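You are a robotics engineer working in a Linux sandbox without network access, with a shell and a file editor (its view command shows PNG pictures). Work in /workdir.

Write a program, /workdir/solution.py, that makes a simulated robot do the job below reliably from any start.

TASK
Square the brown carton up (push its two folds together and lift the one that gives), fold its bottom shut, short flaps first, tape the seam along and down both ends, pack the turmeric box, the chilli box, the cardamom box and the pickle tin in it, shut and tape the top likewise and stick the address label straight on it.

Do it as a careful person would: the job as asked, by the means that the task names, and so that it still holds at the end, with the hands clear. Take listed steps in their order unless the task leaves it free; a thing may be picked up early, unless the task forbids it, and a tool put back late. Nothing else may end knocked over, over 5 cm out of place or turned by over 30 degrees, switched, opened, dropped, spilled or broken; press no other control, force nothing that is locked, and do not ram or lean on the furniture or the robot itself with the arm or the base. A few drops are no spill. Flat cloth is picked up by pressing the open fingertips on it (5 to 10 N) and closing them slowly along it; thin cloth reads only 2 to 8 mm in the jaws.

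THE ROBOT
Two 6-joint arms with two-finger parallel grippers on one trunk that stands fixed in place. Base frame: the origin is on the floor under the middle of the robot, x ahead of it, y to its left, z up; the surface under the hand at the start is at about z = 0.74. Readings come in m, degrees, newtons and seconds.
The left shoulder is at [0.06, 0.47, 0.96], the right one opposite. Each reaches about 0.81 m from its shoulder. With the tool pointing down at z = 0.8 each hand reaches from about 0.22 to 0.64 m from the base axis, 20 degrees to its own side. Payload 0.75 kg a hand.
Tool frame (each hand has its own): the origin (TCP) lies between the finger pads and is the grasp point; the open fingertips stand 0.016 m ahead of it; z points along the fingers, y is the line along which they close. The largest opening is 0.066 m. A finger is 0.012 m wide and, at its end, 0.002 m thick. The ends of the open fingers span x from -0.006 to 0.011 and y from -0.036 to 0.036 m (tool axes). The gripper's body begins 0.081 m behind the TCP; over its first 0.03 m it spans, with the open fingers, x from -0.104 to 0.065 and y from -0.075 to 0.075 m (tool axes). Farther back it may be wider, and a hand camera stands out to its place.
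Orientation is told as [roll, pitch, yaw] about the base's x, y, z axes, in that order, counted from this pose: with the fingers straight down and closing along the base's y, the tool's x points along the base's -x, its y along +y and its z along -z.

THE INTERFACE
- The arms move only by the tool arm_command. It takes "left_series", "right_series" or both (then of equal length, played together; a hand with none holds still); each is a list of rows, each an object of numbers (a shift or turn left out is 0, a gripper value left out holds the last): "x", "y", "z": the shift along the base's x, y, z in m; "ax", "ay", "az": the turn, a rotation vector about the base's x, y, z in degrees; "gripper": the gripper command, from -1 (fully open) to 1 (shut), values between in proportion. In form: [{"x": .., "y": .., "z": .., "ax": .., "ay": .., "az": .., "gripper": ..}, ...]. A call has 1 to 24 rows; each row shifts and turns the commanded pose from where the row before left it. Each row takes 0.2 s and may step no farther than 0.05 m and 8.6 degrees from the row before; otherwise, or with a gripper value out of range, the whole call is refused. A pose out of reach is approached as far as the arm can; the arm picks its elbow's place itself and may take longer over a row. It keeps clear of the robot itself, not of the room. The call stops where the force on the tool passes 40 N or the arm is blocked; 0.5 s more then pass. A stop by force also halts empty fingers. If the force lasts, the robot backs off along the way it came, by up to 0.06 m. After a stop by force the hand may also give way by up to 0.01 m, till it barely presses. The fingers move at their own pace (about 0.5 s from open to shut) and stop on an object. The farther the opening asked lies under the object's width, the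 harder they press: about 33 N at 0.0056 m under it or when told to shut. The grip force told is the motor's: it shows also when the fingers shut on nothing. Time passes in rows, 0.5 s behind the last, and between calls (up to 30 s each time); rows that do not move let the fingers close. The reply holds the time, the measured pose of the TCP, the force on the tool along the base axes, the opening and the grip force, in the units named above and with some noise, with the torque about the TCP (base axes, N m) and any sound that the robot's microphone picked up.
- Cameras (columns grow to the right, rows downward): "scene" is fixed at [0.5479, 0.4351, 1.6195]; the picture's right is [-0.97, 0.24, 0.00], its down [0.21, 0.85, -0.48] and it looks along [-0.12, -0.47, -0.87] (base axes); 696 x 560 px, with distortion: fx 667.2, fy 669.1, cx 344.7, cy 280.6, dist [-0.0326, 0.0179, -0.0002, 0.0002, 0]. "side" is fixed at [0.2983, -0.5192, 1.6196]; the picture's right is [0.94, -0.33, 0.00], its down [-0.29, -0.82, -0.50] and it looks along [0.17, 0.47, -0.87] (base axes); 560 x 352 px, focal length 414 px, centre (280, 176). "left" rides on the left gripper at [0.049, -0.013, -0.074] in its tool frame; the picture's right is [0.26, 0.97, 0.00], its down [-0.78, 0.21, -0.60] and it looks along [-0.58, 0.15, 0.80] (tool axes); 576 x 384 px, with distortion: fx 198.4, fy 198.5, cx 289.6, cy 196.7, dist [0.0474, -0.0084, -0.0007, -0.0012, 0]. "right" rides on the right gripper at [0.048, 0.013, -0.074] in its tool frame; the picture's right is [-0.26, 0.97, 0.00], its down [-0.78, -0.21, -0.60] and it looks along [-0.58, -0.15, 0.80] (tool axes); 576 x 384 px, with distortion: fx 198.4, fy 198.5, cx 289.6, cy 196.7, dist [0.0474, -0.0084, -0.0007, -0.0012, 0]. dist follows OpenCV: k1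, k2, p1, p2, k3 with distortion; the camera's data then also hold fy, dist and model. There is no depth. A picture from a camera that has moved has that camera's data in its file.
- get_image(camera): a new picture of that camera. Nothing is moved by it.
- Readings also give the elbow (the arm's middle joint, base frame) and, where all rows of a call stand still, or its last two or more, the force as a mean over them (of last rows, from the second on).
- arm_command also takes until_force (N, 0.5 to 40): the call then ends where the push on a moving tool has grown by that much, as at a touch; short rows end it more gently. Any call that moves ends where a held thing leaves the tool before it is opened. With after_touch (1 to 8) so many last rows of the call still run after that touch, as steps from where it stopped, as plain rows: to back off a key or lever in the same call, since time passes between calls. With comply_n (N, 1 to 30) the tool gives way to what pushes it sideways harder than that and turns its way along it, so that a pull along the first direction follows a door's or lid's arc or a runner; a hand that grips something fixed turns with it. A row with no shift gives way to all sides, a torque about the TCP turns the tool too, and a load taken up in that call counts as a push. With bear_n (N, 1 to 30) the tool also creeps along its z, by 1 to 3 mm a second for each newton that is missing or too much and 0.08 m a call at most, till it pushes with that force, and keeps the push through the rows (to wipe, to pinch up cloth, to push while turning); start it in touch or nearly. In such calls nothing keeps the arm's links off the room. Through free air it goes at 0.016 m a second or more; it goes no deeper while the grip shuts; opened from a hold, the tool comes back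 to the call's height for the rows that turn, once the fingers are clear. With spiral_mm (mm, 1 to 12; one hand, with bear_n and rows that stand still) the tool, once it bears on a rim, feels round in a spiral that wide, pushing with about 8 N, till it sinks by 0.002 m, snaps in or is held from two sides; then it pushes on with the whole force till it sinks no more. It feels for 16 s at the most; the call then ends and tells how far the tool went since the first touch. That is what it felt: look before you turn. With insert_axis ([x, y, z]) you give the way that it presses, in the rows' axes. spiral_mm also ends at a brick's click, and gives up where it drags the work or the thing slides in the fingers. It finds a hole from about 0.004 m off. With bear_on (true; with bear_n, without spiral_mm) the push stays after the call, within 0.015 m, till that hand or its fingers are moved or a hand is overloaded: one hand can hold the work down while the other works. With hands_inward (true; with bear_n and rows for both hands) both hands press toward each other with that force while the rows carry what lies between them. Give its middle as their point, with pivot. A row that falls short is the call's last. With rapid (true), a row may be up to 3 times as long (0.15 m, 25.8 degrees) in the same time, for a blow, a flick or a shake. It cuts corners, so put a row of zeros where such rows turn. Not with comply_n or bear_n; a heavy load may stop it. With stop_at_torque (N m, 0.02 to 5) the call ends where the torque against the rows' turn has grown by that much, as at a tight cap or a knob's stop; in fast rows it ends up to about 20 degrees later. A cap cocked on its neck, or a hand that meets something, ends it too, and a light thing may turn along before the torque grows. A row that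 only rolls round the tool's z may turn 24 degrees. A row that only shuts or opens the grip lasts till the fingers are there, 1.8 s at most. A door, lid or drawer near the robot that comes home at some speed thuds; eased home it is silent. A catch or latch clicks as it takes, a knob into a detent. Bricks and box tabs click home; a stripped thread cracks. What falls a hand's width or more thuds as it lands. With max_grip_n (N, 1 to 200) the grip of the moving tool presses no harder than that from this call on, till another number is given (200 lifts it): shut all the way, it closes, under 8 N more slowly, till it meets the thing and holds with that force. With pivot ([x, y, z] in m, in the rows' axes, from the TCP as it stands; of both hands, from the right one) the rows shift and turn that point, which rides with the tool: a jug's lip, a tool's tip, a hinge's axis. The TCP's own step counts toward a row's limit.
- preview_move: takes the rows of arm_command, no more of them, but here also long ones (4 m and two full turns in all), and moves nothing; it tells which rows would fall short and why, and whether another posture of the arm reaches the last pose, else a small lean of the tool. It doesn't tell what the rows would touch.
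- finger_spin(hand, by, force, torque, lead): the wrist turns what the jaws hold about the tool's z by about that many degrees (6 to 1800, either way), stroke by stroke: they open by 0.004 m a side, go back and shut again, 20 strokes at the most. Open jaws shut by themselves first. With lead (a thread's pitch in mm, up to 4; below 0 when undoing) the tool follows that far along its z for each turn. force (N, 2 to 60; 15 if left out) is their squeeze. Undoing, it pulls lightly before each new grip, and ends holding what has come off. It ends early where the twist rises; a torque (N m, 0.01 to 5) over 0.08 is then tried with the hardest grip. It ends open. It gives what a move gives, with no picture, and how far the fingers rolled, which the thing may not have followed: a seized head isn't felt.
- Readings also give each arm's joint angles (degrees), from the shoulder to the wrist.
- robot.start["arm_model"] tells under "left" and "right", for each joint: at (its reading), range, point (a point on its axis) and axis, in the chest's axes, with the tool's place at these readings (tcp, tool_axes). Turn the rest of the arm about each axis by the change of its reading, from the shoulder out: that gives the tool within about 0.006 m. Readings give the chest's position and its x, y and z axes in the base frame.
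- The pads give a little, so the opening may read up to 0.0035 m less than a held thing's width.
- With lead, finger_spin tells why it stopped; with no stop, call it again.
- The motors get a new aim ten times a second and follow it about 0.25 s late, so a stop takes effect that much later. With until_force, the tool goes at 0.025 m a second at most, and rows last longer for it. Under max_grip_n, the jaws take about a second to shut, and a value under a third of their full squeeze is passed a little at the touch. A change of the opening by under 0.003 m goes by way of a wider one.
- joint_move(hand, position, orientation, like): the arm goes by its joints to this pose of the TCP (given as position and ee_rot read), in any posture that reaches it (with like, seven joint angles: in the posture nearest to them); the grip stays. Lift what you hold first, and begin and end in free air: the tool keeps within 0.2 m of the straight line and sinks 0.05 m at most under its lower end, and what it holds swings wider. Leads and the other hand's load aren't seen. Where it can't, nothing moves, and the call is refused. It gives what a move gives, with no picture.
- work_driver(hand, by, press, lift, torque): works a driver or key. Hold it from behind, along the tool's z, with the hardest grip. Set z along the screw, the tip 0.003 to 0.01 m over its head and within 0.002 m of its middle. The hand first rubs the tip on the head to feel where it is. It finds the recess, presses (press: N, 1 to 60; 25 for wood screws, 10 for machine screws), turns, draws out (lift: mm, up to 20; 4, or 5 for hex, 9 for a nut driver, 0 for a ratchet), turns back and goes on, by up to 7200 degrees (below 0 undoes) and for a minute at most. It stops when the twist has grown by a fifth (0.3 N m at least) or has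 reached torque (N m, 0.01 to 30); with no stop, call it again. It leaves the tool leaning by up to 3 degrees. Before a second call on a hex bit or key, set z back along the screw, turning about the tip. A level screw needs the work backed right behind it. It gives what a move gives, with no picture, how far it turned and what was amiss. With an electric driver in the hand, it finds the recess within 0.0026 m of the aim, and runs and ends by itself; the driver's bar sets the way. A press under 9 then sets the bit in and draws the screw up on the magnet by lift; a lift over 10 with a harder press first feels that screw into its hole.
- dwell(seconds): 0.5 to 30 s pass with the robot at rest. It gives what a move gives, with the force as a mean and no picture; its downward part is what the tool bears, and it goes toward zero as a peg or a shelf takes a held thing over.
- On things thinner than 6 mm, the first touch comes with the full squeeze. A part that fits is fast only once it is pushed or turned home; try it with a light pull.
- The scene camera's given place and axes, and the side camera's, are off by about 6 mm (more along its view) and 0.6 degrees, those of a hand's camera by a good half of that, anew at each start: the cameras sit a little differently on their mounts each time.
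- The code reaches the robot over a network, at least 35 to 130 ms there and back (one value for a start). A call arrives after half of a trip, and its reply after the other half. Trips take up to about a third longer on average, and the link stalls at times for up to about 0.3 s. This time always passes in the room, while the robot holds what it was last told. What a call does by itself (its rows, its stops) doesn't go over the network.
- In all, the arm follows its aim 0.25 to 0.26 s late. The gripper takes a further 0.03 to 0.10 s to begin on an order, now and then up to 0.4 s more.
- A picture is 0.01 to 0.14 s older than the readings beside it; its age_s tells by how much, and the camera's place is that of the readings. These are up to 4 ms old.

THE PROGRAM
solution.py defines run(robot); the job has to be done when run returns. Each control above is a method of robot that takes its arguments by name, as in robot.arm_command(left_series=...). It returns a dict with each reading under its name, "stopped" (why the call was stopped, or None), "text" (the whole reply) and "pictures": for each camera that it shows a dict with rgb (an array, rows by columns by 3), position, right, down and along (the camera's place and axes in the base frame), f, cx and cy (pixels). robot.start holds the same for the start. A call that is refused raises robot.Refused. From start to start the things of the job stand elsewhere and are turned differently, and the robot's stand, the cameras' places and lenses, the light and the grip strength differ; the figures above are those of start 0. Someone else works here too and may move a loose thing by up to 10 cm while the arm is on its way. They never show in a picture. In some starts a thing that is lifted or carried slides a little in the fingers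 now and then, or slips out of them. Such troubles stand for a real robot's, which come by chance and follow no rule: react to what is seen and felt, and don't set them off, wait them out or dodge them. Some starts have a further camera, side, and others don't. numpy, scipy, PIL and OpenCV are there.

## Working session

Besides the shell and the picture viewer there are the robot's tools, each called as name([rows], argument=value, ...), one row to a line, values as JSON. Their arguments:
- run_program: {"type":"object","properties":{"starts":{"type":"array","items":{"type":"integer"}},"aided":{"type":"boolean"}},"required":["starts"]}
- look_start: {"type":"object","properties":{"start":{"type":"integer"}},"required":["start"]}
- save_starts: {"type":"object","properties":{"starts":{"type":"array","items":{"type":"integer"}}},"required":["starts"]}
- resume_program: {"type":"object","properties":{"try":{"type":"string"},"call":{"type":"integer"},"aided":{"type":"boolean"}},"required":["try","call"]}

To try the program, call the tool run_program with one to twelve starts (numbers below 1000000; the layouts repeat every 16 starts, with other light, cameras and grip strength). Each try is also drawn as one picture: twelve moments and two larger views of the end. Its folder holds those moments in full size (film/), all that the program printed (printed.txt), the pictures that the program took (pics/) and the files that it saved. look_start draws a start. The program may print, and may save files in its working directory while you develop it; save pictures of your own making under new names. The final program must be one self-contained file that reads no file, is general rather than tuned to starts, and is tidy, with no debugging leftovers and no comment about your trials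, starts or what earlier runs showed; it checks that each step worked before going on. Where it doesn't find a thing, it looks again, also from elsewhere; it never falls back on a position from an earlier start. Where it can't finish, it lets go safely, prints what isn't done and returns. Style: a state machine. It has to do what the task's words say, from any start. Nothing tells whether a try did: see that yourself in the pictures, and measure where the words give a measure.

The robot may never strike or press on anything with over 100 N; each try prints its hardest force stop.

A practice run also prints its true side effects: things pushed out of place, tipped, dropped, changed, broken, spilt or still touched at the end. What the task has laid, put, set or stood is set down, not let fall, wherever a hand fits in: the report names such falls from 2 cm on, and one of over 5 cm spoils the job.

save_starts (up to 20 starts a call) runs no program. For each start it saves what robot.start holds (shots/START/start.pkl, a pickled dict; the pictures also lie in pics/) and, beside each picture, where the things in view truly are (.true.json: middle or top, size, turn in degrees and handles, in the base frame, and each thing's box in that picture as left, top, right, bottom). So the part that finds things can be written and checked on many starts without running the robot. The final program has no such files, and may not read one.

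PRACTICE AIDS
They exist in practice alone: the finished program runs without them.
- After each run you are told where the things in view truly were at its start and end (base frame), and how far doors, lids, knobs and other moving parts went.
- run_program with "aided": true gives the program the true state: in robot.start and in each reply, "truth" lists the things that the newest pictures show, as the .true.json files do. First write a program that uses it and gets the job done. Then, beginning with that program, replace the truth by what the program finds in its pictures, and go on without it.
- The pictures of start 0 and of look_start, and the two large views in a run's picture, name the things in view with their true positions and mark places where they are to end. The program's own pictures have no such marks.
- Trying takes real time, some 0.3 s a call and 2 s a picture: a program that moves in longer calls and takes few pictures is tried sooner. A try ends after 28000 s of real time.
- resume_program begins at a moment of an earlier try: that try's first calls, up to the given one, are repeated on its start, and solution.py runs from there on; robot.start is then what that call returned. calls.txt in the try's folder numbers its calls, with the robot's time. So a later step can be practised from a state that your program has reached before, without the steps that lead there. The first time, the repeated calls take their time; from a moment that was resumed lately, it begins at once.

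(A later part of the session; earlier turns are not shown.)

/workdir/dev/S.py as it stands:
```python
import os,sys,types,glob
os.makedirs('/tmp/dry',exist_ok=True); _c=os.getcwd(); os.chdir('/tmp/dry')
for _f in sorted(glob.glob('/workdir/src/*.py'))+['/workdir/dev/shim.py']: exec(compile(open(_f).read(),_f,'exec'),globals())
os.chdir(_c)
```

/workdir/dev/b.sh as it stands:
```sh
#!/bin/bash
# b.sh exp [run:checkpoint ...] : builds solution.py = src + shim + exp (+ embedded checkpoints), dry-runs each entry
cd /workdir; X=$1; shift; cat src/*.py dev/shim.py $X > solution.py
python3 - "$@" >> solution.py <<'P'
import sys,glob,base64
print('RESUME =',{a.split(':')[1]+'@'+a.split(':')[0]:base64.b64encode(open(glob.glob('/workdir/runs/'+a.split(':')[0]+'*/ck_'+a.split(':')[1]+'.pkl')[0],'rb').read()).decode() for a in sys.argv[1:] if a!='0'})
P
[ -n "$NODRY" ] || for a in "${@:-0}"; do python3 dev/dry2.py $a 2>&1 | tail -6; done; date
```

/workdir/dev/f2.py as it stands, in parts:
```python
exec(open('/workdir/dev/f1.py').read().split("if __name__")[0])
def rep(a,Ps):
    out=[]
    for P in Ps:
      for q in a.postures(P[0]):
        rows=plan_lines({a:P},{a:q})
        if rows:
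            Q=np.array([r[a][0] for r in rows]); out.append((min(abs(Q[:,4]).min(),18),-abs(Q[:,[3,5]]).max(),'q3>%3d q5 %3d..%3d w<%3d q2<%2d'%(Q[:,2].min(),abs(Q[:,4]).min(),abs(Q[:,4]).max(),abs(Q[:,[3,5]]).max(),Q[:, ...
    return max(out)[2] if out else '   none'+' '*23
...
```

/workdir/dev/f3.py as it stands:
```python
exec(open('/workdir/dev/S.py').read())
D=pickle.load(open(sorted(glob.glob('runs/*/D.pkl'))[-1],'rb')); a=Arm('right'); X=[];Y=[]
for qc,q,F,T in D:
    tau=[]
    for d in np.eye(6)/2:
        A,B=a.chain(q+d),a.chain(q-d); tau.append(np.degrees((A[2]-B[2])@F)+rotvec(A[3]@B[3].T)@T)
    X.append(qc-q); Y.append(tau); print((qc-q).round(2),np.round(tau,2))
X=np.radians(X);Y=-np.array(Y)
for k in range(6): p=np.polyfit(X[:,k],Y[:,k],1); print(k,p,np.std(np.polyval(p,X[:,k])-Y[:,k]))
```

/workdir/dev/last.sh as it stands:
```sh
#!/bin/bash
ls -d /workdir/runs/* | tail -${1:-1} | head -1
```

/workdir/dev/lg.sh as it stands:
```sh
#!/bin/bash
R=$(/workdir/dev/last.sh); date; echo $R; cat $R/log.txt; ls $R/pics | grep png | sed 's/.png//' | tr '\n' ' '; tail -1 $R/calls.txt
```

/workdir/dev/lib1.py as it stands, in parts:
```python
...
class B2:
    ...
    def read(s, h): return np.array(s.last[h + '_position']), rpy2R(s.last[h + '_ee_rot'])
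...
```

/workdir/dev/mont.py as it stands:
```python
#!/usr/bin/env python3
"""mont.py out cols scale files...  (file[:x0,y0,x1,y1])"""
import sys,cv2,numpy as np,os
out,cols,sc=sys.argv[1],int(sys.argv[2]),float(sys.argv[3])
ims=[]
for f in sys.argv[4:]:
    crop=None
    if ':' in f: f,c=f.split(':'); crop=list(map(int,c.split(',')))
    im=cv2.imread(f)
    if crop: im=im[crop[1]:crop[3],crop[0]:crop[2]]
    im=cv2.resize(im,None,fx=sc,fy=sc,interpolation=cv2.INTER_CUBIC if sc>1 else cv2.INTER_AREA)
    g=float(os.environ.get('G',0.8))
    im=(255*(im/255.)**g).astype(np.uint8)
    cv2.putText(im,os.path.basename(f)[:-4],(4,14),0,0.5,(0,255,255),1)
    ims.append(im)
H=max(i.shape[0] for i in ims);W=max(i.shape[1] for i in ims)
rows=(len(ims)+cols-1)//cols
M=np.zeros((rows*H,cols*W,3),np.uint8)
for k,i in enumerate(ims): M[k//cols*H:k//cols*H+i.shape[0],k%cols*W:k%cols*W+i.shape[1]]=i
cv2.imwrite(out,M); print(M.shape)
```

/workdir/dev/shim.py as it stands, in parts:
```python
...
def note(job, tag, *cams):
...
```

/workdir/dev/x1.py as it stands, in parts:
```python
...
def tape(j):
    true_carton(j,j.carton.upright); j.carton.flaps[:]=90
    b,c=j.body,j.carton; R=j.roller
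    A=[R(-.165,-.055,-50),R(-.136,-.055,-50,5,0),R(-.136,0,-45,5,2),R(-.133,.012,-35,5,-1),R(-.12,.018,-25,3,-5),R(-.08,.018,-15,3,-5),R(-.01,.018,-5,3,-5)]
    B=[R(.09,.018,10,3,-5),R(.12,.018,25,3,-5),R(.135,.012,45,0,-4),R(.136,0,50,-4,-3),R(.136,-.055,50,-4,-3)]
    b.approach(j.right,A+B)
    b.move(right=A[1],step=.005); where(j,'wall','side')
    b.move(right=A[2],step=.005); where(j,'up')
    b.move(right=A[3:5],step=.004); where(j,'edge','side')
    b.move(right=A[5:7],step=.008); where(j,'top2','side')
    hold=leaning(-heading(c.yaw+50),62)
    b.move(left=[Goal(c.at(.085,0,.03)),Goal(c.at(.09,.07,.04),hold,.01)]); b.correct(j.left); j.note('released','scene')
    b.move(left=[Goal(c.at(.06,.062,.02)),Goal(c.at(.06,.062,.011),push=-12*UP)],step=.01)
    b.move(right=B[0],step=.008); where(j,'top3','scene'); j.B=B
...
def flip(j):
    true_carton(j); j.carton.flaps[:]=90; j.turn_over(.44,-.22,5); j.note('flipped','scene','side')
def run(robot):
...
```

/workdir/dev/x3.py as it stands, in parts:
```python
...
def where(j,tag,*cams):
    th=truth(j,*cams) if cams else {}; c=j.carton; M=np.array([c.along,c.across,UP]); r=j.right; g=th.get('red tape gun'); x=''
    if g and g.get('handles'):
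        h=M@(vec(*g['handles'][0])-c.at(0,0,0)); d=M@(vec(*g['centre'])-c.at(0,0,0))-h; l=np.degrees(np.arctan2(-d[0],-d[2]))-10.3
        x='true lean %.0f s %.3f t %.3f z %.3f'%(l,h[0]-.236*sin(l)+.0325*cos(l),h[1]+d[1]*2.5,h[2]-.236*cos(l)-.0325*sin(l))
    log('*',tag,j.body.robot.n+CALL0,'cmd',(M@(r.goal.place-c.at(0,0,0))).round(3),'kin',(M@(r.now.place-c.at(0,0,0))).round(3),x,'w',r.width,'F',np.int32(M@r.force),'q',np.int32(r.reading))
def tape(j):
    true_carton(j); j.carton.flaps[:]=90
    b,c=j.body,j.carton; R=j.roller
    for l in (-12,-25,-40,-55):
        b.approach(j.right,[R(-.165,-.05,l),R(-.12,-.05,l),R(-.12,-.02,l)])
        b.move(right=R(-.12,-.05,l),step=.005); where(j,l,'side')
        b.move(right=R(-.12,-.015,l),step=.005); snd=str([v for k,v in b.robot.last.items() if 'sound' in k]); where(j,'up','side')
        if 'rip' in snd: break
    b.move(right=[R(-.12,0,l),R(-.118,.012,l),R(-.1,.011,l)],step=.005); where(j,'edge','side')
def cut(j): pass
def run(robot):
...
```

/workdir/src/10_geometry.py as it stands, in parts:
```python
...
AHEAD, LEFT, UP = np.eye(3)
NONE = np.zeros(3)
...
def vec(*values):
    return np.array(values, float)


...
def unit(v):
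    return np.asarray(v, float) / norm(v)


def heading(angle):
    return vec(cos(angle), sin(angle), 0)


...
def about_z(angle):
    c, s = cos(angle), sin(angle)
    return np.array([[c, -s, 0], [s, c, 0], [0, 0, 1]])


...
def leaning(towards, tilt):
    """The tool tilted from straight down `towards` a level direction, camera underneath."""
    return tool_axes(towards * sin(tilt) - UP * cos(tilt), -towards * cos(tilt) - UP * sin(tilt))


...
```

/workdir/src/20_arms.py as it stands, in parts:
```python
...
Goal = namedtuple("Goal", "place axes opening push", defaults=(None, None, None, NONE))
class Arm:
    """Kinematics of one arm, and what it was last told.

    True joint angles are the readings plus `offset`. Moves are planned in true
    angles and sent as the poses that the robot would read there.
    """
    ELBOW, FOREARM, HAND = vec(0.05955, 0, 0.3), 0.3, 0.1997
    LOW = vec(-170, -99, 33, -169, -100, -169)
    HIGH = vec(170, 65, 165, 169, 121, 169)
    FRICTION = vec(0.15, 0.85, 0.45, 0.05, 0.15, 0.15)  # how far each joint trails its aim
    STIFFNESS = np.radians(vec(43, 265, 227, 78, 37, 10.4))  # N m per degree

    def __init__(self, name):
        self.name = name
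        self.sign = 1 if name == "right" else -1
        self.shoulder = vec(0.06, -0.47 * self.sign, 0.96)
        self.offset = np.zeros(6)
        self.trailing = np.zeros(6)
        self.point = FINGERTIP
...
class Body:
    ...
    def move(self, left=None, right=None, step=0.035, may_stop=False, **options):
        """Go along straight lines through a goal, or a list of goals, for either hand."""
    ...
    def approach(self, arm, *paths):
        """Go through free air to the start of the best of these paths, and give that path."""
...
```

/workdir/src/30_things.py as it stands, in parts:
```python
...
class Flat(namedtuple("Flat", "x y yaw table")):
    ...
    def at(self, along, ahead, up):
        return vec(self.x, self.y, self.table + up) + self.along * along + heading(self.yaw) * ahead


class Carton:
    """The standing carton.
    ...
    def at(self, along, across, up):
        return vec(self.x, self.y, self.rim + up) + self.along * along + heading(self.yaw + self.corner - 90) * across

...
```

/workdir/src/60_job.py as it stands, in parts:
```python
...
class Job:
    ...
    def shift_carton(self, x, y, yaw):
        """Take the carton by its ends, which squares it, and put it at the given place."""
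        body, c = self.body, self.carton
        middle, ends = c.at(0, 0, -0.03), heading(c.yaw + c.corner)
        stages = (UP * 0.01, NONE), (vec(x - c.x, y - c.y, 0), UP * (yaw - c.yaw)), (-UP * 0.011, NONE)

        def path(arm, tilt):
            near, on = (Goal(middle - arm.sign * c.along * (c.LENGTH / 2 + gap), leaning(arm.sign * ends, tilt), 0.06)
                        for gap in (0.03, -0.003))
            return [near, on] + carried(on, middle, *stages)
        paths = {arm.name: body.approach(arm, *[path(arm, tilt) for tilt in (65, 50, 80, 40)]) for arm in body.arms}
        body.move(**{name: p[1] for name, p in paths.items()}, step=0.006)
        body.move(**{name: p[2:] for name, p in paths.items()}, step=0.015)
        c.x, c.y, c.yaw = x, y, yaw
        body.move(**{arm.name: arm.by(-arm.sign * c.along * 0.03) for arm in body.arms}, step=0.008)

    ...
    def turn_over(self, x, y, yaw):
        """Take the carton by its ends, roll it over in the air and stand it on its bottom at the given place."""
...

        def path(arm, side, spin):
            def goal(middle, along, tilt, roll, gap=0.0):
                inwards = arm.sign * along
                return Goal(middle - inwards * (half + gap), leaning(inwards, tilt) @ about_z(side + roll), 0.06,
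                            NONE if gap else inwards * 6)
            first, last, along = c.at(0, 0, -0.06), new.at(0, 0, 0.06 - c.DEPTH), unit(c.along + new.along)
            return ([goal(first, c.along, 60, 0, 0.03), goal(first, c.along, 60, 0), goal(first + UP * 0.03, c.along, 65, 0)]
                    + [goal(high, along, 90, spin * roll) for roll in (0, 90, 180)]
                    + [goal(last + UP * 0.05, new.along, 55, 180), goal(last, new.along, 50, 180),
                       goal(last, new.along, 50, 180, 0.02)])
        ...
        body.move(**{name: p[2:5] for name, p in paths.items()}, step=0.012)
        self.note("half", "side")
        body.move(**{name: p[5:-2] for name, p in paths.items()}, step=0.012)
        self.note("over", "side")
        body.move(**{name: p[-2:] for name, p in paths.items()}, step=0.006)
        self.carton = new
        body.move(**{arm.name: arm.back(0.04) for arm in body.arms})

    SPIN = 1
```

run_program(starts=[0], aided=true)

```text
start 0: the program ran to its end; ended at 34 s after 30 calls; force stops 0; side effects: none; picture: runs/039_start0/film.png
truly, at the start (base frame, m): brown carton middle [0.446, -0.085, 0.742], turned -90.0 degrees; turmeric box middle [0.313, 0.108, 0.757], turned -90.0 degrees; brown carton inside top [0.401, -0.085, 0.828], turned -90.0 degrees; chilli box middle [0.371, 0.229, 0.757], turned -142.0 degrees; cardamom box middle [0.453, 0.101, 0.755], turned 70.0 degrees; pickle tin middle [0.473, 0.26, 0.761], turned 174.0 degrees; address label middle [0.566, 0.165, 0.815], turned -90.0 degrees; brown carton left bottom flap middle [0.356, -0.05, 0.749], turned to 0.0 degrees (shut 90.0, open 0.0); brown carton front bottom flap middle [0.352, -0.085, 0.742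], turned to 0.0 degrees (shut 90.0, open 0.0); brown carton left wall middle [0.446, -0.05, 0.749], turned to 2.0 degrees (shut 90.0, open 0.0); brown carton back bottom flap middle [0.352, -0.255, 0.752], turned to 0.0 degrees (shut 90.0, open 0.0); brown carton back wall middle [0.446, -0.255, 0.752], turned to 178.0 degrees (shut 90.0, open 0.0); brown carton left top flap middle [0.536, -0.05, 0.749], turned to 0.0 degrees (shut 90.0, open 0.0); brown carton front top flap middle [0.54, -0.085, 0.742], turned to 0.0 degrees (shut 90.0, open 0.0); brown carton back top flap middle [0.54, -0.255, 0.752], turned to 0.0 degrees (shut 90.0, open 0.0); label feeder middle [0.592, 0.165, 0.777], turned -90.0 degrees
truly, at the end (base frame, m): brown carton middle [0.464, -0.086, 0.742], turned -95.0 degrees; turmeric box middle [0.313, 0.108, 0.757], turned -90.0 degrees; brown carton inside top [0.42, -0.082, 0.828], turned -95.0 degrees; chilli box middle [0.371, 0.229, 0.757], turned -142.0 degrees; cardamom box middle [0.453, 0.101, 0.755], turned 70.0 degrees; pickle tin middle [0.473, 0.26, 0.761], turned 174.0 degrees; address label middle [0.566, 0.165, 0.815], turned -90.0 degrees; brown carton back wall middle [0.45, -0.255, 0.752], turned to 178.0 degrees (shut 90.0, open 0.0); brown carton back bottom flap middle [0.357, -0.247, 0.752], turned to 0.0 degrees (shut 90.0, open 0.0); brown carton back top flap middle [0.544, -0.263, 0.752], turned to 0.0 degrees (shut 90.0, open 0.0); red tape gun middle [0.455, -0.506, 0.769], turned 10.0 degrees; brown carton front bottom flap middle [0.371, -0.078, 0.742], turned to -0.0 degrees (shut 90.0, open 0.0); brown carton front top flap middle [0.558, -0.093, 0.742], turned to -0.0 degrees (shut 90.0, open 0.0);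 brown carton left wall middle [0.467, -0.051, 0.749], turned to 2.0 degrees (shut 90.0, open 0.0); brown carton left bottom flap middle [0.377, -0.043, 0.749], turned to 0.0 degrees (shut 90.0, open 0.0); brown carton left top flap middle [0.557, -0.058, 0.749], turned to 0.0 degrees (shut 90.0, open 0.0)
truly, parts that move: brown carton left bottom flap turns from 90 (shut) to 0 (open) degrees: 0 at the start, 0 to 0 on the way, 0 at the end; brown carton front bottom flap turns from 90 (shut) to 0 (open) degrees: 0 at the start, 0 to 0 on the way, -0 at the end; brown carton left wall turns from 90 (shut) to 0 (open) degrees: 2 at the start, 2 to 2 on the way, 2 at the end; brown carton back bottom flap turns from 90 (shut) to 0 (open) degrees: 0 at the start, 0 to 0 on the way, 0 at the end; brown carton back wall turns from 90 (shut) to 0 (open) degrees: 178 at the start, 178 to 178 on the way, 178 at the end; brown carton left top flap turns from 90 (shut) to 0 (open) degrees: 0 at the start, 0 to 0 on the way, 0 at the end; brown carton front top flap turns from 90 (shut) to 0 (open) degrees: 0 at the start, 0 to 0 on the way, -0 at the end; brown carton back top flap turns from 90 (shut) to 0 (open) degrees: 0 at the start, 0 to 0 on the way, 0 at the end
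```

```bash
cd /workdir && python3 dev/f3.py
```

```text
[ 0.08  0.61 -0.29  0.05  0.56  0.18] [-0.19 -0.88 -0.72 -0.24 -0.14 -0.1 ]
[-0.36  0.19 -0.54  0.44  0.41 -1.12] [ 0.51 -0.02  2.18 -0.45  1.21  0.07]
[ 0.14  1.87 -0.88 -0.48 -0.69 -0.59] [-0.19 -7.05  0.23  0.19  3.09  0.28]
[ 1.51  1.84 -0.89 -0.79 -0.57  0.28] [-1.65 -7.01  0.68 -0.34  3.13  0.17]
[-1.35  0.03  0.24 -1.64  0.31 -0.71] [ 0.69 -3.01 -3.38  1.62 -0.01  0.34]
[ 0.53  1.79 -0.84 -0.65 -0.84 -0.26] [ 0.05 -6.85  1.54 -0.22  3.5   0.07]
[ 0.35  0.15  0.56 -1.    0.4  -0.34] [-1.11 -3.41 -4.62  1.26 -0.94  0.18]
[-0.03  1.79 -0.79 -1.24 -0.2  -0.64] [ 0.45 -5.84  0.54  0.63  2.68  0.31]
[ 0.61  0.38 -0.14 -0.45 -0.06  0.03] [-1.93 -3.8  -2.39  0.29  0.09  0.04]
[ 0.66  1.91 -0.5  -0.74 -0.34  0.39] [-0.3  -7.49  0.53  0.02  2.76 -0.23]
[ 0.84  0.61  0.2  -0.49 -0.31 -0.85] [-2.03 -4.31 -2.45  0.53  0.29  0.27]
[ 0.74  2.31 -0.58 -0.71 -0.49 -0.45] [-0.55 -7.65  0.33  0.21  3.34  0.34]
[ 0.04 -0.92 -0.17 -0.66  0.8   0.34] [-0.71  0.7  -2.09  0.33 -1.54 -0.07]
[-0.06 -0.98 -0.34 -0.13  0.41 -0.11] [-0.37  1.14 -0.7  -0.01 -1.01 -0.07]
0 [55.5691  0.2683] 0.571054064261285
1 [155.115    1.7247] 1.11748237097732
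2 [225.7094   2.1303] 0.7973905771405525
3 [49.5946  0.2517] 0.3674068871579247
4 [178.7315  -1.0369] 0.8430818122860567
5 [14.8246 -0.0427] 0.12949529102291046
```

```bash
cd /workdir && sed -i 's/vec(43, 265, 227, 78, 37, 10.4)/vec(50, 250, 227, 78, 60, 12)/' src/20_arms.py && cat > dev/f4.py <<'E'
exec(open('/workdir/dev/f2.py').read().split("\nif __name")[0])
for (x,y,yaw),hy in (((.44,-.22,5),None),((.44,-.22,5),5),((.44,-.22,5),-10),((.42,-.19,27),27)):
  c=Carton(.42,-.19,27,.74); new=Carton(x,y,yaw,.74,True); high=vec((c.x+x)/2,(c.y+y)/2,.95); half=.124
  for n in ('left','right'):
    arm=Arm(n); s=''
    for side in (0,180):
      for spin in (1,-1):
        def goal(middle, along, tilt, roll, gap=0.0):
            inwards = arm.sign * along
            return Goal(middle - inwards * (half + gap), leaning(inwards, tilt) @ about_z(side + roll))
        first, last, along = c.at(0, 0, -0.06), new.at(0, 0, 0.06 - c.DEPTH), unit(c.along + new.along) if hy is None else heading(hy+90)
        P=([goal(first, c.along, 60, 0, 0.03), goal(first, c.along, 60, 0), goal(first + UP * 0.03, c.along, 65, 0)]
                    + [goal(high, along, 90, arm.sign*spin * roll) for roll in (0, 90, 180)]
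                    + [goal(last + UP * 0.05, new.along, 55, 180), goal(last, new.along, 50, 180)])
        s+=' | '+rep(arm,[P])
    print(x,y,yaw,hy,n[0],s)
E
python3 dev/f4.py
```

```text
0.44 -0.22 5 None l  |    none                        | q3> 67 q5  12.. 49 w<158 q2<52 |    none                        |    none                       
0.44 -0.22 5 None r  | q3> 74 q5  65..107 w<133 q2<45 |    none                        |    none                        | q3> 74 q5  65..107 w<136 q2<46
0.44 -0.22 5 5 l  |    none                        | q3> 67 q5  12.. 54 w<142 q2<52 |    none                        |    none                       
0.44 -0.22 5 5 r  | q3> 74 q5  65.. 99 w<140 q2<45 | q3> 74 q5  65.. 99 w<141 q2<45 | q3> 74 q5  65.. 99 w<141 q2<46 | q3> 74 q5  65.. 99 w<140 q2<46
0.44 -0.22 5 -10 l  |    none                        | q3> 61 q5  12.. 64 w<119 q2<55 |    none                        |    none                       
0.44 -0.22 5 -10 r  | q3> 74 q5  65.. 98 w<150 q2<45 | q3> 74 q5  65.. 98 w<151 q2<45 | q3> 74 q5  65.. 98 w<151 q2<46 | q3> 74 q5  65.. 98 w<150 q2<46
0.42 -0.19 27 27 l  |    none                        |    none                        |    none                        |    none                       
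0.42 -0.19 27 27 r  | q3> 74 q5  81..114 w<131 q2<48 |    none                        |    none                        | q3> 74 q5  81..114 w<133 q2<48
```

```bash
cd /workdir && python3 - <<'E'
s=open('src/60_job.py').read()
i=s.index('        def path(arm, side, spin):'); k=s.index('        body.move(**{name: p[1] for name, p in paths.items()}, step=0.006)\n        self.note("pinched"')
s=s[:i]+'''        def path(arm):
            def goal(middle, along, tilt, roll, gap=0.0):
                inwards = arm.sign * along
                return Goal(middle - inwards * (half + gap), leaning(inwards, tilt) @ about_z(90 + arm.sign * (90 - roll)),
                            0.06, NONE if gap else inwards * 4)
            first, last = c.at(0, 0, -0.068), new.at(0, 0, 0.068 - c.DEPTH)
            return ([goal(first, c.along, 55, 0, 0.03), goal(first, c.along, 55, 0), goal(first + UP * 0.03, c.along, 60, 0)]
                    + [goal(high, new.along, 90, roll) for roll in (0, 90, 180)]
                    + [goal(last + UP * 0.05, new.along, 50, 180), goal(last, new.along, 45, 180),
                       goal(last, new.along, 45, 180, 0.02)])
        paths = {arm.name: body.approach(arm, path(arm)) for arm in body.arms}
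'''+s[k:]
s=s.replace("\n    SPIN = 1\n","")
open('src/60_job.py','w').write(s)
s=open('dev/x1.py').read()
s=s.replace("R(-.136,-.055,-50,5,0),R(-.136,0,-45,5,2),R(-.133,.012,-35,5,-1),R(-.12,.018,-25,3,-5),R(-.08,.018,-15,3,-5),R(-.01,.018,-5,3,-5)","R(-.136,-.055,-50,3.5,0),R(-.136,0,-48,3.5,2),R(-.133,.012,-40,3,0),R(-.12,.018,-30,1.5,-5),R(-.08,.018,-20,2,-5),R(-.01,.018,-10,2,-5)")
s=s.replace("R(.09,.018,10,3,-5),R(.12,.018,25,3,-5)","R(.09,.018,10,2,-5),R(.12,.018,25,2,-5)").replace("turn_over(.44,-.22,5)","turn_over(.44,-.22,-3)")
open('dev/x1.py','w').write(s)
E
dev/b.sh dev/x1.py 034:stood; grep -v sound /tmp/dry/log.txt | cut -c1-150 | tail -14
```

```text
resume 034:stood call 28
dry ok, t 324.7
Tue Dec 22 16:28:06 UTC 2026
  jm [ 58  31   0 101 -13  -5  15] [ 58  31   0 101 -13  -5  15] 2.0
* pinched call 178 t 307.3  | carton [0.446, -0.085, 0.742] y-90.0 t0
   l [ 0.364 -0.082  0.858] e [ 0 -2  3] [0 0 0] F [ 5 -4 -5] q [ 58  35  92 -23  -1  26] w 0.06
   r [ 0.469 -0.285  0.856] e [-8 16  1] [0 0 2] F [-9  1  4] q [ 4 42 80 44 92 52] w 0.06
* half call 181 t 314.1  | carton [0.446, -0.085, 0.742] y-90.0 t0
   l [ 0.418 -0.09   0.947] e [-18  -9  -3] [ 0  1 -2] F [ 5 -4 -5] q [ 41  48  75 -64 -56 -37] w 0.06
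   r [ 0.422 -0.32   0.952] e [-2  8  2] [ 0 -1  2] F [-9  1  4] q [ -9  27 116  78  97 -52] w 0.06
* over call 183 t 319.1  | carton [0.446, -0.085, 0.742] y-90.0 t0
   l [ 0.427 -0.109  0.864] e [-19 -12   0] [ 0  0 -2] F [ 5 -4 -5] q [  45   54   52 -127  -43  -72] w 0.06
   r [ 0.434 -0.333  0.867] e [ 0 11  3] [ 0 -1  1] F [-9  1  4] q [  -2   20  114   55   66 -126] w 0.06
* flipped call 187 t 323.7  | carton [0.446, -0.085, 0.742] y-90.0 t0
   l [ 0.45  -0.044  0.854] e [ 1  4 12] [0 0 0] F [ 5 -4 -5] q [  40   47   64 -129  -43  -76] w 0.06
   r [ 0.436 -0.395  0.844] e [ 5 -3  2] [-1 -1  0] F [-9  1  4] q [ -10   21  114   48   65 -127] w 0.06
== checkpoint flip call 188 t 324.7
```

```bash
cd /workdir && python3 - <<'E'
s=open('src/60_job.py').read()
s=s.replace("""            return ([goal(first, c.along, 55, 0, 0.03), goal(first, c.along, 55, 0), goal(first + UP * 0.03, c.along, 60, 0)]""","""            tilt = 66 - arm.sign * 11
            return ([goal(first, c.along, tilt, 0, 0.03), goal(first, c.along, tilt, 0),
                     goal(first + UP * 0.03, c.along, tilt + 5, 0)]""")
open('src/60_job.py','w').write(s)
E
dev/b.sh dev/x1.py 034:stood; grep -v sound /tmp/dry/log.txt | cut -c1-150 | tail -14 | head -5
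```

```text
resume 034:stood call 28
dry ok, t 327.1
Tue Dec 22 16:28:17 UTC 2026
  jm [ 45  21   0 107  -1 -12   3] [ 45  21   0 107  -1 -12   3] 2.0
* pinched call 181 t 309.9  | carton [0.446, -0.085, 0.742] y-90.0 t0
   l [ 0.361 -0.08   0.84 ] e [ -3  -1 -15] [1 1 0] F [ 5 -4 -5] q [ 58  43 101  -2 -37   4] w 0.06
   r [ 0.469 -0.285  0.856] e [-8 16  1] [0 0 2] F [-9  1  4] q [ 4 42 80 44 92 52] w 0.06
* half call 184 t 316.5  | carton [0.446, -0.085, 0.742] y-90.0 t0
```

resume_program(try="034_start0", call=28, aided=true)

```text
start 0: the program crashed; ended at 212 s after 90 calls; force stops 0; side effects: pa carton is still touched; pa carton back bottom is still touched; pa gun is still touched; picture: runs/040_start0/film.png
truly, at the start (base frame, m): brown carton middle [0.446, -0.085, 0.742], turned -90.0 degrees; turmeric box middle [0.313, 0.108, 0.757], turned -90.0 degrees; brown carton inside top [0.401, -0.085, 0.828], turned -90.0 degrees; chilli box middle [0.371, 0.229, 0.757], turned -142.0 degrees; cardamom box middle [0.453, 0.101, 0.755], turned 70.0 degrees; pickle tin middle [0.473, 0.26, 0.761], turned 174.0 degrees; address label middle [0.566, 0.165, 0.815], turned -90.0 degrees; brown carton left bottom flap middle [0.356, -0.05, 0.749], turned to 0.0 degrees (shut 90.0, open 0.0); brown carton front bottom flap middle [0.352, -0.085, 0.742], turned to 0.0 degrees (shut 90.0, open 0.0); brown carton left wall middle [0.446, -0.05, 0.749], turned to 2.0 degrees (shut 90.0, open 0.0); brown carton back bottom flap middle [0.352, -0.255, 0.752], turned to 0.0 degrees (shut 90.0, open 0.0); brown carton back wall middle [0.446, -0.255, 0.752], turned to 178.0 degrees (shut 90.0, open 0.0); brown carton left top flap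 middle [0.536, -0.05, 0.749], turned to 0.0 degrees (shut 90.0, open 0.0); brown carton front top flap middle [0.54, -0.085, 0.742], turned to 0.0 degrees (shut 90.0, open 0.0); brown carton back top flap middle [0.54, -0.255, 0.752], turned to 0.0 degrees (shut 90.0, open 0.0); label feeder middle [0.592, 0.165, 0.777], turned -90.0 degrees
truly, at the end (base frame, m): brown carton middle [0.235, -0.228, 0.876], turned -60.0 degrees; turmeric box middle [0.349, 0.232, 0.757], turned -24.0 degrees; brown carton inside top [0.309, -0.184, 0.922], turned -60.0 degrees; chilli box middle [0.366, 0.293, 0.757], turned 175.0 degrees; cardamom box middle [0.445, 0.253, 0.755], turned 73.0 degrees; pickle tin middle [0.48, 0.31, 0.761], turned 160.0 degrees; address label middle [0.566, 0.165, 0.815], turned -90.0 degrees; brown carton back bottom flap middle [0.384, -0.139, 0.973], turned to -0.6 degrees (shut 90.0, open 0.0); red tape gun middle [0.411, -0.253, 1.072], turned 128.0 degrees; brown carton left bottom flap middle [0.268, -0.114, 0.935], turned to 74.4 degrees (shut 90.0, open 0.0); brown carton back wall middle [0.385, -0.14, 0.879], turned to 90.1 degrees (shut 90.0, open 0.0); brown carton left wall middle [0.248, -0.079, 0.876], turned to 89.9 degrees (shut 90.0, open 0.0); brown carton right bottom flap middle [0.349, -0.252, 0.923], turned to 93.0 degrees (shut 90.0, open 0.0); brown carton front bottom flap middle [0.233, -0.228, 0.97], turned to -1.1 degrees (shut 90.0, open 0.0); brown carton back top flap middle [0.387, -0.14, 0.785], turned to -0.5 degrees (shut 90.0, open 0.0); brown carton left top flap middle [0.25, -0.079, 0.786], turned to -0.2 degrees (shut 90.0, open 0.0)
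truly, parts that move: brown carton left bottom flap turns from 90 (shut) to 0 (open) degrees: 0 at the start, 0 to 127.1 on the way, 74.4 at the end; brown carton front bottom flap turns from 90 (shut) to 0 (open) degrees: 0 at the start, -2 to 0.7 on the way, -1.1 at the end; brown carton left wall turns from 90 (shut) to 0 (open) degrees: 2 at the start, 2 to 135 on the way, 89.9 at the end; brown carton back bottom flap turns from 90 (shut) to 0 (open) degrees: 0 at the start, -0.7 to 19.9 on the way, -0.6 at the end; brown carton back wall turns from 90 (shut) to 0 (open) degrees: 178 at the start, 45 to 178 on the way, 90.1 at the end; brown carton left top flap turns from 90 (shut) to 0 (open) degrees: 0 at the start, -0.3 to 0 on the way, -0.2 at the end; brown carton front top flap turns from 90 (shut) to 0 (open) degrees: 0 at the start, 0 to 1.7 on the way, 1.7 at the end; brown carton back top flap turns from 90 (shut) to 0 (open) degrees: 0 at the start, -1.9 to 1.2 on the way, -0.5 at the end
Traceback (most recent call last):
  File "solution.py", line 861, in run
    f(j); j.body.move(right=Goal()); checkpoint(j,n)
    ~^^^
  File "solution.py", line 839, in tape
    b.move(left=[Goal(c.at(.085,0,.03)),Goal(c.at(.09,.07,.04),hold,.01)]); b.correct(j.left); j.note('released','scene')
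    ~~~~~~^^^^^^^^^^^^^^^^^^^^^^^^^^^^^^^^^^^^^^^^^^^^^^^^^^^^^^^^^^^^^^^^
  File "solution.py", line 338, in move
    raise Trouble("a move was stopped")
<run_path>.Trouble: a move was stopped
```

```bash
cd /workdir && dev/lg.sh
```

```text
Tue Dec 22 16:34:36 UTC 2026
/workdir/runs/040_start0
* see call 29 t 57.9  lw=101 | carton [0.351, -0.145, 0.876] y-102.0 t90
   l [0.369 0.012 0.891] e [7 0 4] [3 0 2] F [ 7 -3 -6] q [ 35  41 105 119  73 -57] w 0.0499
   r [ 0.507 -0.312  0.883] e [ 4  0 -4] [-1  1  0] F [-9  1  4] q [ -5  49  87  77  99 -44] w 0.0501
  carton [ 0.4375 -0.1455  0.876 ] -12.0 101.66881421158462
  jm [ 21  15   0  90 -52 -10  40] [ 21  16   0  90 -51  -9  39] 1.4
* see call 40 t 82.0  lw=97 | carton [0.346, -0.245, 0.876] y-62.0 t90
   l [ 0.355 -0.057  0.892] e [3 1 0] [ 2 -1  0] F [ 4 -7 -5] q [ 64  35 107  23 -40 -12] w 0.0599
   r [ 0.485 -0.321  0.885] e [-3  2 -7] [0 1 0] F [-13   0   1] q [   0   52   60   45  114 -126] w 0.06
  carton [ 0.4165 -0.194   0.876 ] 28.0 97.8821372462042
== checkpoint placed call 41 t 82.9
  jm [ 43   5   0 106  17   7  -8] [ 43   6   0 106  20   7 -11] 1.3
* short call 50 t 100.4 
   l [ 0.385 -0.138  0.908] e [-1 -3  2] [-1 -1  0] F [ 4 -8  3] q [60 45 54  2 41  1] w 0.0599
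   r [ 0.444 -0.251  0.907] e [-3  2  2] [0 0 0] F [2 1 6] q [  10   30   87   43   87 -119] w 0.06
* pinch call 58 t 115.1 
   l [ 0.406 -0.092  0.903] e [ 0 -1  5] [-1 -1  0] F [0 0 3] q [55 39 67  8 35 -7] w 0.0249
   r [ 0.478 -0.281  0.891] e [-7 10 -2] [0 1 1] F [0 5 5] q [ 24  15 100   0  51  -2] w 0.0066
== checkpoint short call 61 t 119.0
* fold right call 66 t 129.8  lbf=124 lw=88 rbf=92 | carton [0.335, -0.208, 0.876] y-61.0 t90
   l [ 0.405 -0.09   0.9  ] e [-2  1  2] [-1  0  0] F [0 0 3] q [55 39 67  8 35 -7] w 0.0249
   r [ 0.437 -0.295  0.943] e [-1  0 -2] [0 0 0] F [-10   0   2] q [  0  44  85  66 115 -58] w 0.0001
  jm [ 49  22   0  86 -23 -12  25] [ 49  22   0  86 -24 -11  26] 1.4
* fold left call 75 t 142.7  bbf=19 lbf=75 lw=87 rbf=92 | carton [0.288, -0.22, 0.873] y-63.0 t82
   l [ 0.387 -0.098  0.998] e [-8 -6 52] [-8  5 -3] F [-6  4 26] q [ 56  34  96  -6 -42 -55] w 0.0209
   r [ 0.437 -0.295  0.943] e [ 0  1 -3] [0 0 0] F [-4  0  1] q [  0  44  84  66 115 -58] w 0.0001
* creased call 79 t 146.8  bbf=6 lbf=74 lw=87 rbf=92 | carton [0.309, -0.218, 0.876] y-57.0 t90
   l [ 0.387 -0.028  0.981] e [1 1 5] [ 0  0 -1] F [ 4 -5 -4] q [ 51  26 111 -11 -44 -24] w 0.0254
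   r [ 0.437 -0.295  0.943] e [ 0  1 -3] [0 0 0] F [-2  0  0] q [  0  44  84  66 115 -58] w 0.0001
  jm [ 32  -2   0 107  -5  11 -13] [ 33  -1   0 107  -3  12 -15] 1.3
* straddle call 87 t 161.2  bbf=8 lbf=74 lw=87 rbf=92 | carton [0.297, -0.235, 0.876] y-55.0 t90
   l [ 0.387 -0.118  0.954] e [6 4 7] [0 0 1] F [1 0 5] q [59 38 59  2 42  1] w 0.066
   r [ 0.437 -0.294  0.943] e [ 0  2 -3] [0 0 1] F [-1  0  1] q [  0  44  84  66 115 -58] w 0.0001
* held call 91 t 165.2  bbf=9 lbf=74 lw=87 rbf=92 | carton [0.296, -0.237, 0.876] y-55.0 t90
   l [ 0.389 -0.124  0.958] e [10 -1 47] [-4 -3  1] F [ 0  0 26] q [59 37 62  2 36  1] w 0.066
   r [ 0.457 -0.335  0.944] e [-1  1 -2] [0 0 1] F [-9  1  2] q [ -5  47  77  64 120 -55] w 0.012
== checkpoint held call 92 t 166.1
* gun call 103 t 184.7  bbf=9 lbf=74 lw=87 rbf=92 | carton [0.296, -0.237, 0.876] y-55.0 t90 | pe gun [0.457, -0.507, 0.926] y11.0 t8
   l [ 0.388 -0.125  0.958] e [ 9 -1 47] [-4 -3  0] F [ 0  3 23] q [59 37 62  2 35  1] w 0.066
   r [ 0.415 -0.532  0.924] e [ 2 -1  2] [0 0 1] F [  0   0 -10] q [-10   0 116   1  55 158] w 0.022
  roller [0.1525 0.0325 0.1102] [0.1802 0.0335 0.0512]
== checkpoint gun call 105 t 190.7
* see call 106 t 190.7  bbf=9 lbf=74 lw=87 rbf=92 | carton [0.296, -0.237, 0.876] y-55.0 t90 | pe gun [0.403, -0.637, 1.124] y-166.0 t75
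   l [ 0.388 -0.125  0.958] e [ 9 -1 47] [-4 -3  0] F [ 0  3 23] q [59 37 62  2 35  1] w 0.066
   r [ 0.372 -0.605  0.983] e [ 4 -2  8] [-1 -1  0] F [ 8 -1  0] q [ -3 -14 102 -48  58  38] w 0.022
  carton [ 0.369  -0.1905  0.876 ] 35.0 87.49657810199774
* wall 112 cmd [-0.136 -0.    -0.055] kin [-0.14   0.002 -0.048] true lean -49 s -0.135 t 0.004 z -0.054 w 0.0221 F [-13   5  -6] q [-16  21 112  95  68 -78]
* up 113 cmd [-0.136  0.    -0.   ] kin [-0.125  0.006  0.019]  w 0.0221 F [-1  0 -8] q [-14  13 109  91  66 -67]
* edge 115 cmd [-0.12  -0.     0.018] kin [-0.128  0.001  0.015] true lean -26 s -0.128 t 0.005 z 0.010 w 0.022 F [-8  6 -1] q [ -7  -1 113  84  54 -74]
* top2 117 cmd [-0.01   0.     0.018] kin [-0.009 -0.003  0.016] true lean -8 s -0.009 t 0.004 z 0.013 w 0.022 F [-1  8 -3] q [ 27 -20 125  70  17 -65]
  !! arm_command 90 211.6 stopped in row 10 (left hand): the held thing left the tool; the commanded pose is now the measured one | 
039_side 053_side 086_scene 096_scene 100_scene 109_scene 113_scene 127_right 130_side 131_scene 136_side 140_side 142_side 118 211.6 s arm_command
```

```bash
cd /workdir && R=runs/040_start0; python3 dev/mont.py v/a.png 2 1.5 $R/pics/127_right.png $R/pics/{130,136,142}_side.png; ls $R/film
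```

```text
(1152, 1728, 3)
00_0s.png
01_16s.png
02_34s.png
03_48s.png
04_70s.png
05_91s.png
06_111s.png
07_130s.png
08_147s.png
09_161s.png
10_185s.png
11_212s.png
```

View /workdir/v/a.png

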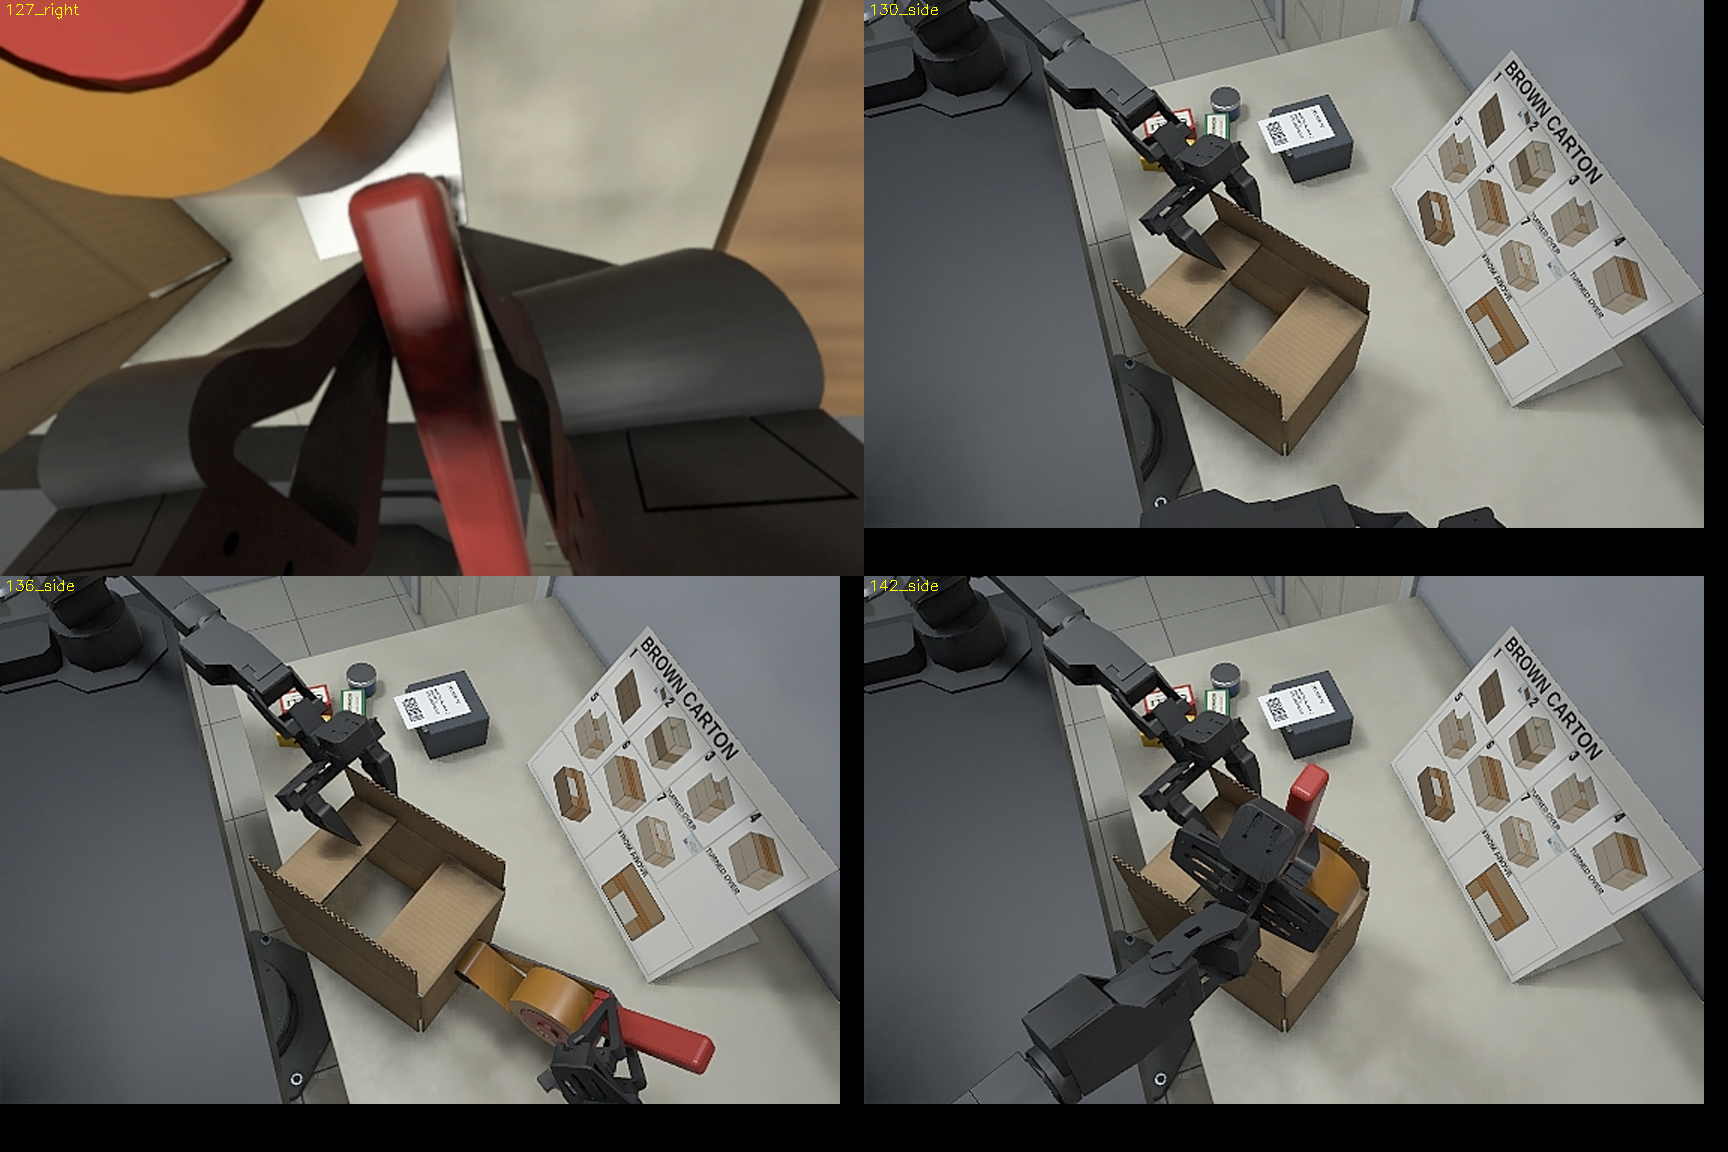

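```bash
cd /workdir && python3 - <<'E'
s=open('dev/x3.py').read()
i=s.index("    for l in (-12"); k=s.index("def cut(j)")
s=s[:i]+'''    l=8
    b.approach(j.right,[R(-.165,-.06,l),R(-.12,-.06,l),R(-.12,-.02,l)])
    for f in (3,4.5,6,8,10,13):
        b.move(right=[R(-.145,-.06,l),R(-.136,-.06,l,f)],step=.005); where(j,f,'side')
        b.move(right=R(-.136,-.03,l,f,1),step=.005); snd=str([v for k,v in b.robot.last.items() if 'sound' in k]); where(j,'up')
        if 'rip' in snd: break
        b.move(right=R(-.15,-.03,l),step=.005)
    j.note('end','side')
'''+s[k:]
open('dev/x3.py','w').write(s)
E
dev/b.sh dev/x3.py 034:gun
```

```text
resume 034:gun call 100
dry ok, t 233.5
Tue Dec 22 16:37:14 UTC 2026
```

resume_program(try="034_start0", call=100, aided=true)

```text
start 0: the program ran to its end; ended at 230 s after 33 calls; force stops 0; side effects: pa carton back bottom is still touched; pa carton front bottom is still touched; pa gun is still touched; picture: runs/041_start0/film.png
truly, at the start (base frame, m): brown carton middle [0.446, -0.085, 0.742], turned -90.0 degrees; turmeric box middle [0.313, 0.108, 0.757], turned -90.0 degrees; brown carton inside top [0.401, -0.085, 0.828], turned -90.0 degrees; chilli box middle [0.371, 0.229, 0.757], turned -142.0 degrees; cardamom box middle [0.453, 0.101, 0.755], turned 70.0 degrees; pickle tin middle [0.473, 0.26, 0.761], turned 174.0 degrees; address label middle [0.566, 0.165, 0.815], turned -90.0 degrees; brown carton left bottom flap middle [0.356, -0.05, 0.749], turned to 0.0 degrees (shut 90.0, open 0.0); brown carton front bottom flap middle [0.352, -0.085, 0.742], turned to 0.0 degrees (shut 90.0, open 0.0); brown carton left wall middle [0.446, -0.05, 0.749], turned to 2.0 degrees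 (shut 90.0, open 0.0); brown carton back bottom flap middle [0.352, -0.255, 0.752], turned to 0.0 degrees (shut 90.0, open 0.0); brown carton back wall middle [0.446, -0.255, 0.752], turned to 178.0 degrees (shut 90.0, open 0.0); brown carton left top flap middle [0.536, -0.05, 0.749], turned to 0.0 degrees (shut 90.0, open 0.0); brown carton front top flap middle [0.54, -0.085, 0.742], turned to 0.0 degrees (shut 90.0, open 0.0); brown carton back top flap middle [0.54, -0.255, 0.752], turned to 0.0 degrees (shut 90.0, open 0.0); label feeder middle [0.592, 0.165, 0.777], turned -90.0 degrees
truly, at the end (base frame, m): brown carton middle [0.323, -0.197, 0.877], turned -72.0 degrees; turmeric box middle [0.349, 0.232, 0.757], turned -24.0 degrees; brown carton inside top [0.405, -0.17, 0.921], turned -72.0 degrees; chilli box middle [0.366, 0.293, 0.757], turned 175.0 degrees; cardamom box middle [0.445, 0.253, 0.755], turned 73.0 degrees; pickle tin middle [0.48, 0.31, 0.761], turned 160.0 degrees; address label middle [0.566, 0.165, 0.815], turned -90.0 degrees; brown carton left bottom flap middle [0.381, -0.092, 0.923], turned to 90.0 degrees (shut 90.0, open 0.0); brown carton left wall middle [0.367, -0.051, 0.876], turned to 92.1 degrees (shut 90.0, open 0.0); brown carton back bottom flap middle [0.445, -0.151, 0.928], turned to 88.5 degrees (shut 90.0, open 0.0); red tape gun middle [0.473, -0.345, 1.029], turned -48.0 degrees; brown carton front bottom flap middle [0.364, -0.183, 0.927], turned to 90.3 degrees (shut 90.0, open 0.0); brown carton back wall middle [0.486, -0.137, 0.877], turned to 87.9 degrees (shut 90.0, open 0.0); brown carton right bottom flap middle [0.427, -0.243, 0.915], turned to 101.3 degrees (shut 90.0, open 0.0); brown carton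 left top flap middle [0.367, -0.051, 0.786], turned to -0.2 degrees (shut 90.0, open 0.0); brown carton back top flap middle [0.487, -0.137, 0.783], turned to -1.7 degrees (shut 90.0, open 0.0)
truly, parts that move: brown carton left bottom flap turns from 90 (shut) to 0 (open) degrees: 0 at the start, 0 to 90 on the way, 90 at the end; brown carton front bottom flap turns from 90 (shut) to 0 (open) degrees: 0 at the start, 0 to 90.3 on the way, 90.3 at the end; brown carton left wall turns from 90 (shut) to 0 (open) degrees: 2 at the start, 2 to 92.1 on the way, 92.1 at the end; brown carton back bottom flap turns from 90 (shut) to 0 (open) degrees: 0 at the start, 0 to 88.7 on the way, 88.5 at the end; brown carton back wall turns from 90 (shut) to 0 (open) degrees: 178 at the start, 87.9 to 178 on the way, 87.9 at the end; brown carton left top flap turns from 90 (shut) to 0 (open) degrees: 0 at the start, -0.2 to 0 on the way, -0.2 at the end; brown carton front top flap turns from 90 (shut) to 0 (open) degrees: 0 at the start, 0 to 0 on the way, 0 at the end; brown carton back top flap turns from 90 (shut) to 0 (open) degrees: 0 at the start, -1.9 to 0 on the way, -1.7 at the end
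```

```bash
cd /workdir && dev/lg.sh
```

```text
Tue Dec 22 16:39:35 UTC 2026
/workdir/runs/041_start0
* see call 101 t 183.9  bbf=87 fbf=89 lbf=89 lw=90 rbf=101 | carton [0.327, -0.198, 0.876] y-70.0 t90 | pe gun [0.457, -0.509, 0.904] y10.0 t24
   l [ 0.402 -0.093  0.934] e [ 9  3 23] [-3 -2  1] F [ 3  0 11] q [ 54  36  69  19  34 -22] w 0.0652
   r [ 0.594 -0.535  0.849] e [-2 -1 -6] [0 1 0] F [ 0  0 -9] q [-11   0 118   3  52 -22] w 0.0218
  carton [ 0.4085 -0.1675  0.876 ] 20.0 90.51751410265291
* 3 108 cmd [-0.136  0.    -0.06 ] kin [-0.134 -0.002 -0.065] true lean 8 s -0.136 t 0.004 z -0.066 w 0.0218 F [-4 -6 -4] q [  29  -12  120  -38   23 -144]
* up 109 cmd [-0.136 -0.    -0.03 ] kin [-0.132  0.001 -0.032]  w 0.0218 F [ -4   0 -10] q [  29  -13  115  -31   28 -151]
* 4.5 112 cmd [-0.136  0.    -0.06 ] kin [-0.129  0.001 -0.062] true lean 9 s -0.137 t 0.005 z -0.064 w 0.0219 F [-7 -4 -3] q [  29  -12  120  -39   23 -143]
  sound 13 rip
* up 113 cmd [-0.136  0.    -0.03 ] kin [-0.126  0.    -0.031]  w 0.0221 F [ -4   2 -11] q [  30  -14  115  -31   28 -150]
  sound 15 snap
* 6 116 cmd [-0.136  0.    -0.06 ] kin [-0.121  0.002 -0.06 ] true lean 10 s -0.137 t 0.008 z -0.064 w 0.0227 F [-7 -5 -4] q [  30  -12  120  -38   22 -143]
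  sound 17 rip
* up 117 cmd [-0.136  0.    -0.03 ] kin [-0.119  0.003 -0.03 ]  w 0.0227 F [ -5   0 -10] q [  30  -13  115  -31   27 -149]
  sound 19 snap
* 8 120 cmd [-0.136  0.    -0.06 ] kin [-0.109  0.005 -0.061] true lean 12 s -0.136 t 0.012 z -0.067 w 0.0237 F [-8 -3 -3] q [  31  -11  120  -39   22 -139]
  sound 21 rip
* up 121 cmd [-0.136  0.    -0.03 ] kin [-0.106  0.003 -0.029]  w 0.0237 F [ -6   0 -10] q [  31  -13  115  -31   27 -148]
  sound 23 snap
* 10 124 cmd [-0.136  0.    -0.06 ] kin [-0.101  0.003 -0.061] true lean 13 s -0.137 t 0.017 z -0.070 w 0.0241 F [-12  -7  -5] q [  31  -12  120  -38   22 -139]
  sound 25 rip
* up 125 cmd [-0.136  0.    -0.03 ] kin [-0.097  0.004 -0.029]  w 0.0239 F [ -6   0 -11] q [  31  -13  115  -30   27 -147]
  sound 27 snap
* 13 128 cmd [-0.136  0.    -0.06 ] kin [-0.096  0.004 -0.061] true lean 12 s -0.137 t 0.014 z -0.073 w 0.0241 F [-15  -6  -6] q [  31  -11  120  -38   22 -137]
  sound 29 rip
* up 129 cmd [-0.136  0.    -0.03 ] kin [-0.086  0.005 -0.029]  w 0.0249 F [ -8   1 -13] q [  32  -13  115  -31   27 -143]
* end call 131 t 228.1  bbf=88 fbf=90 lbf=90 lw=92 rbf=101 | carton [0.323, -0.197, 0.877] y-72.0 t90 | pe gun [0.473, -0.345, 1.029] y-48.0 t94
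   l [ 0.4   -0.094  0.935] e [ 8  3 24] [-3 -2  1] F [ 0  0 11] q [ 54  35  69  19  34 -22] w 0.0657
   r [ 0.46  -0.307  0.892] e [ 1  2 -1] [0 0 0] F [ 7  5 -1] q [  26  -14  115  -25   27 -158] w 0.0219
== checkpoint top call 132 t 228.9
== checkpoint cut call 133 t 229.7
129_side 130_scene 137_side 141_side 146_side 150_side 155_side 159_side 163_side 133 229.7 s arm_command
```

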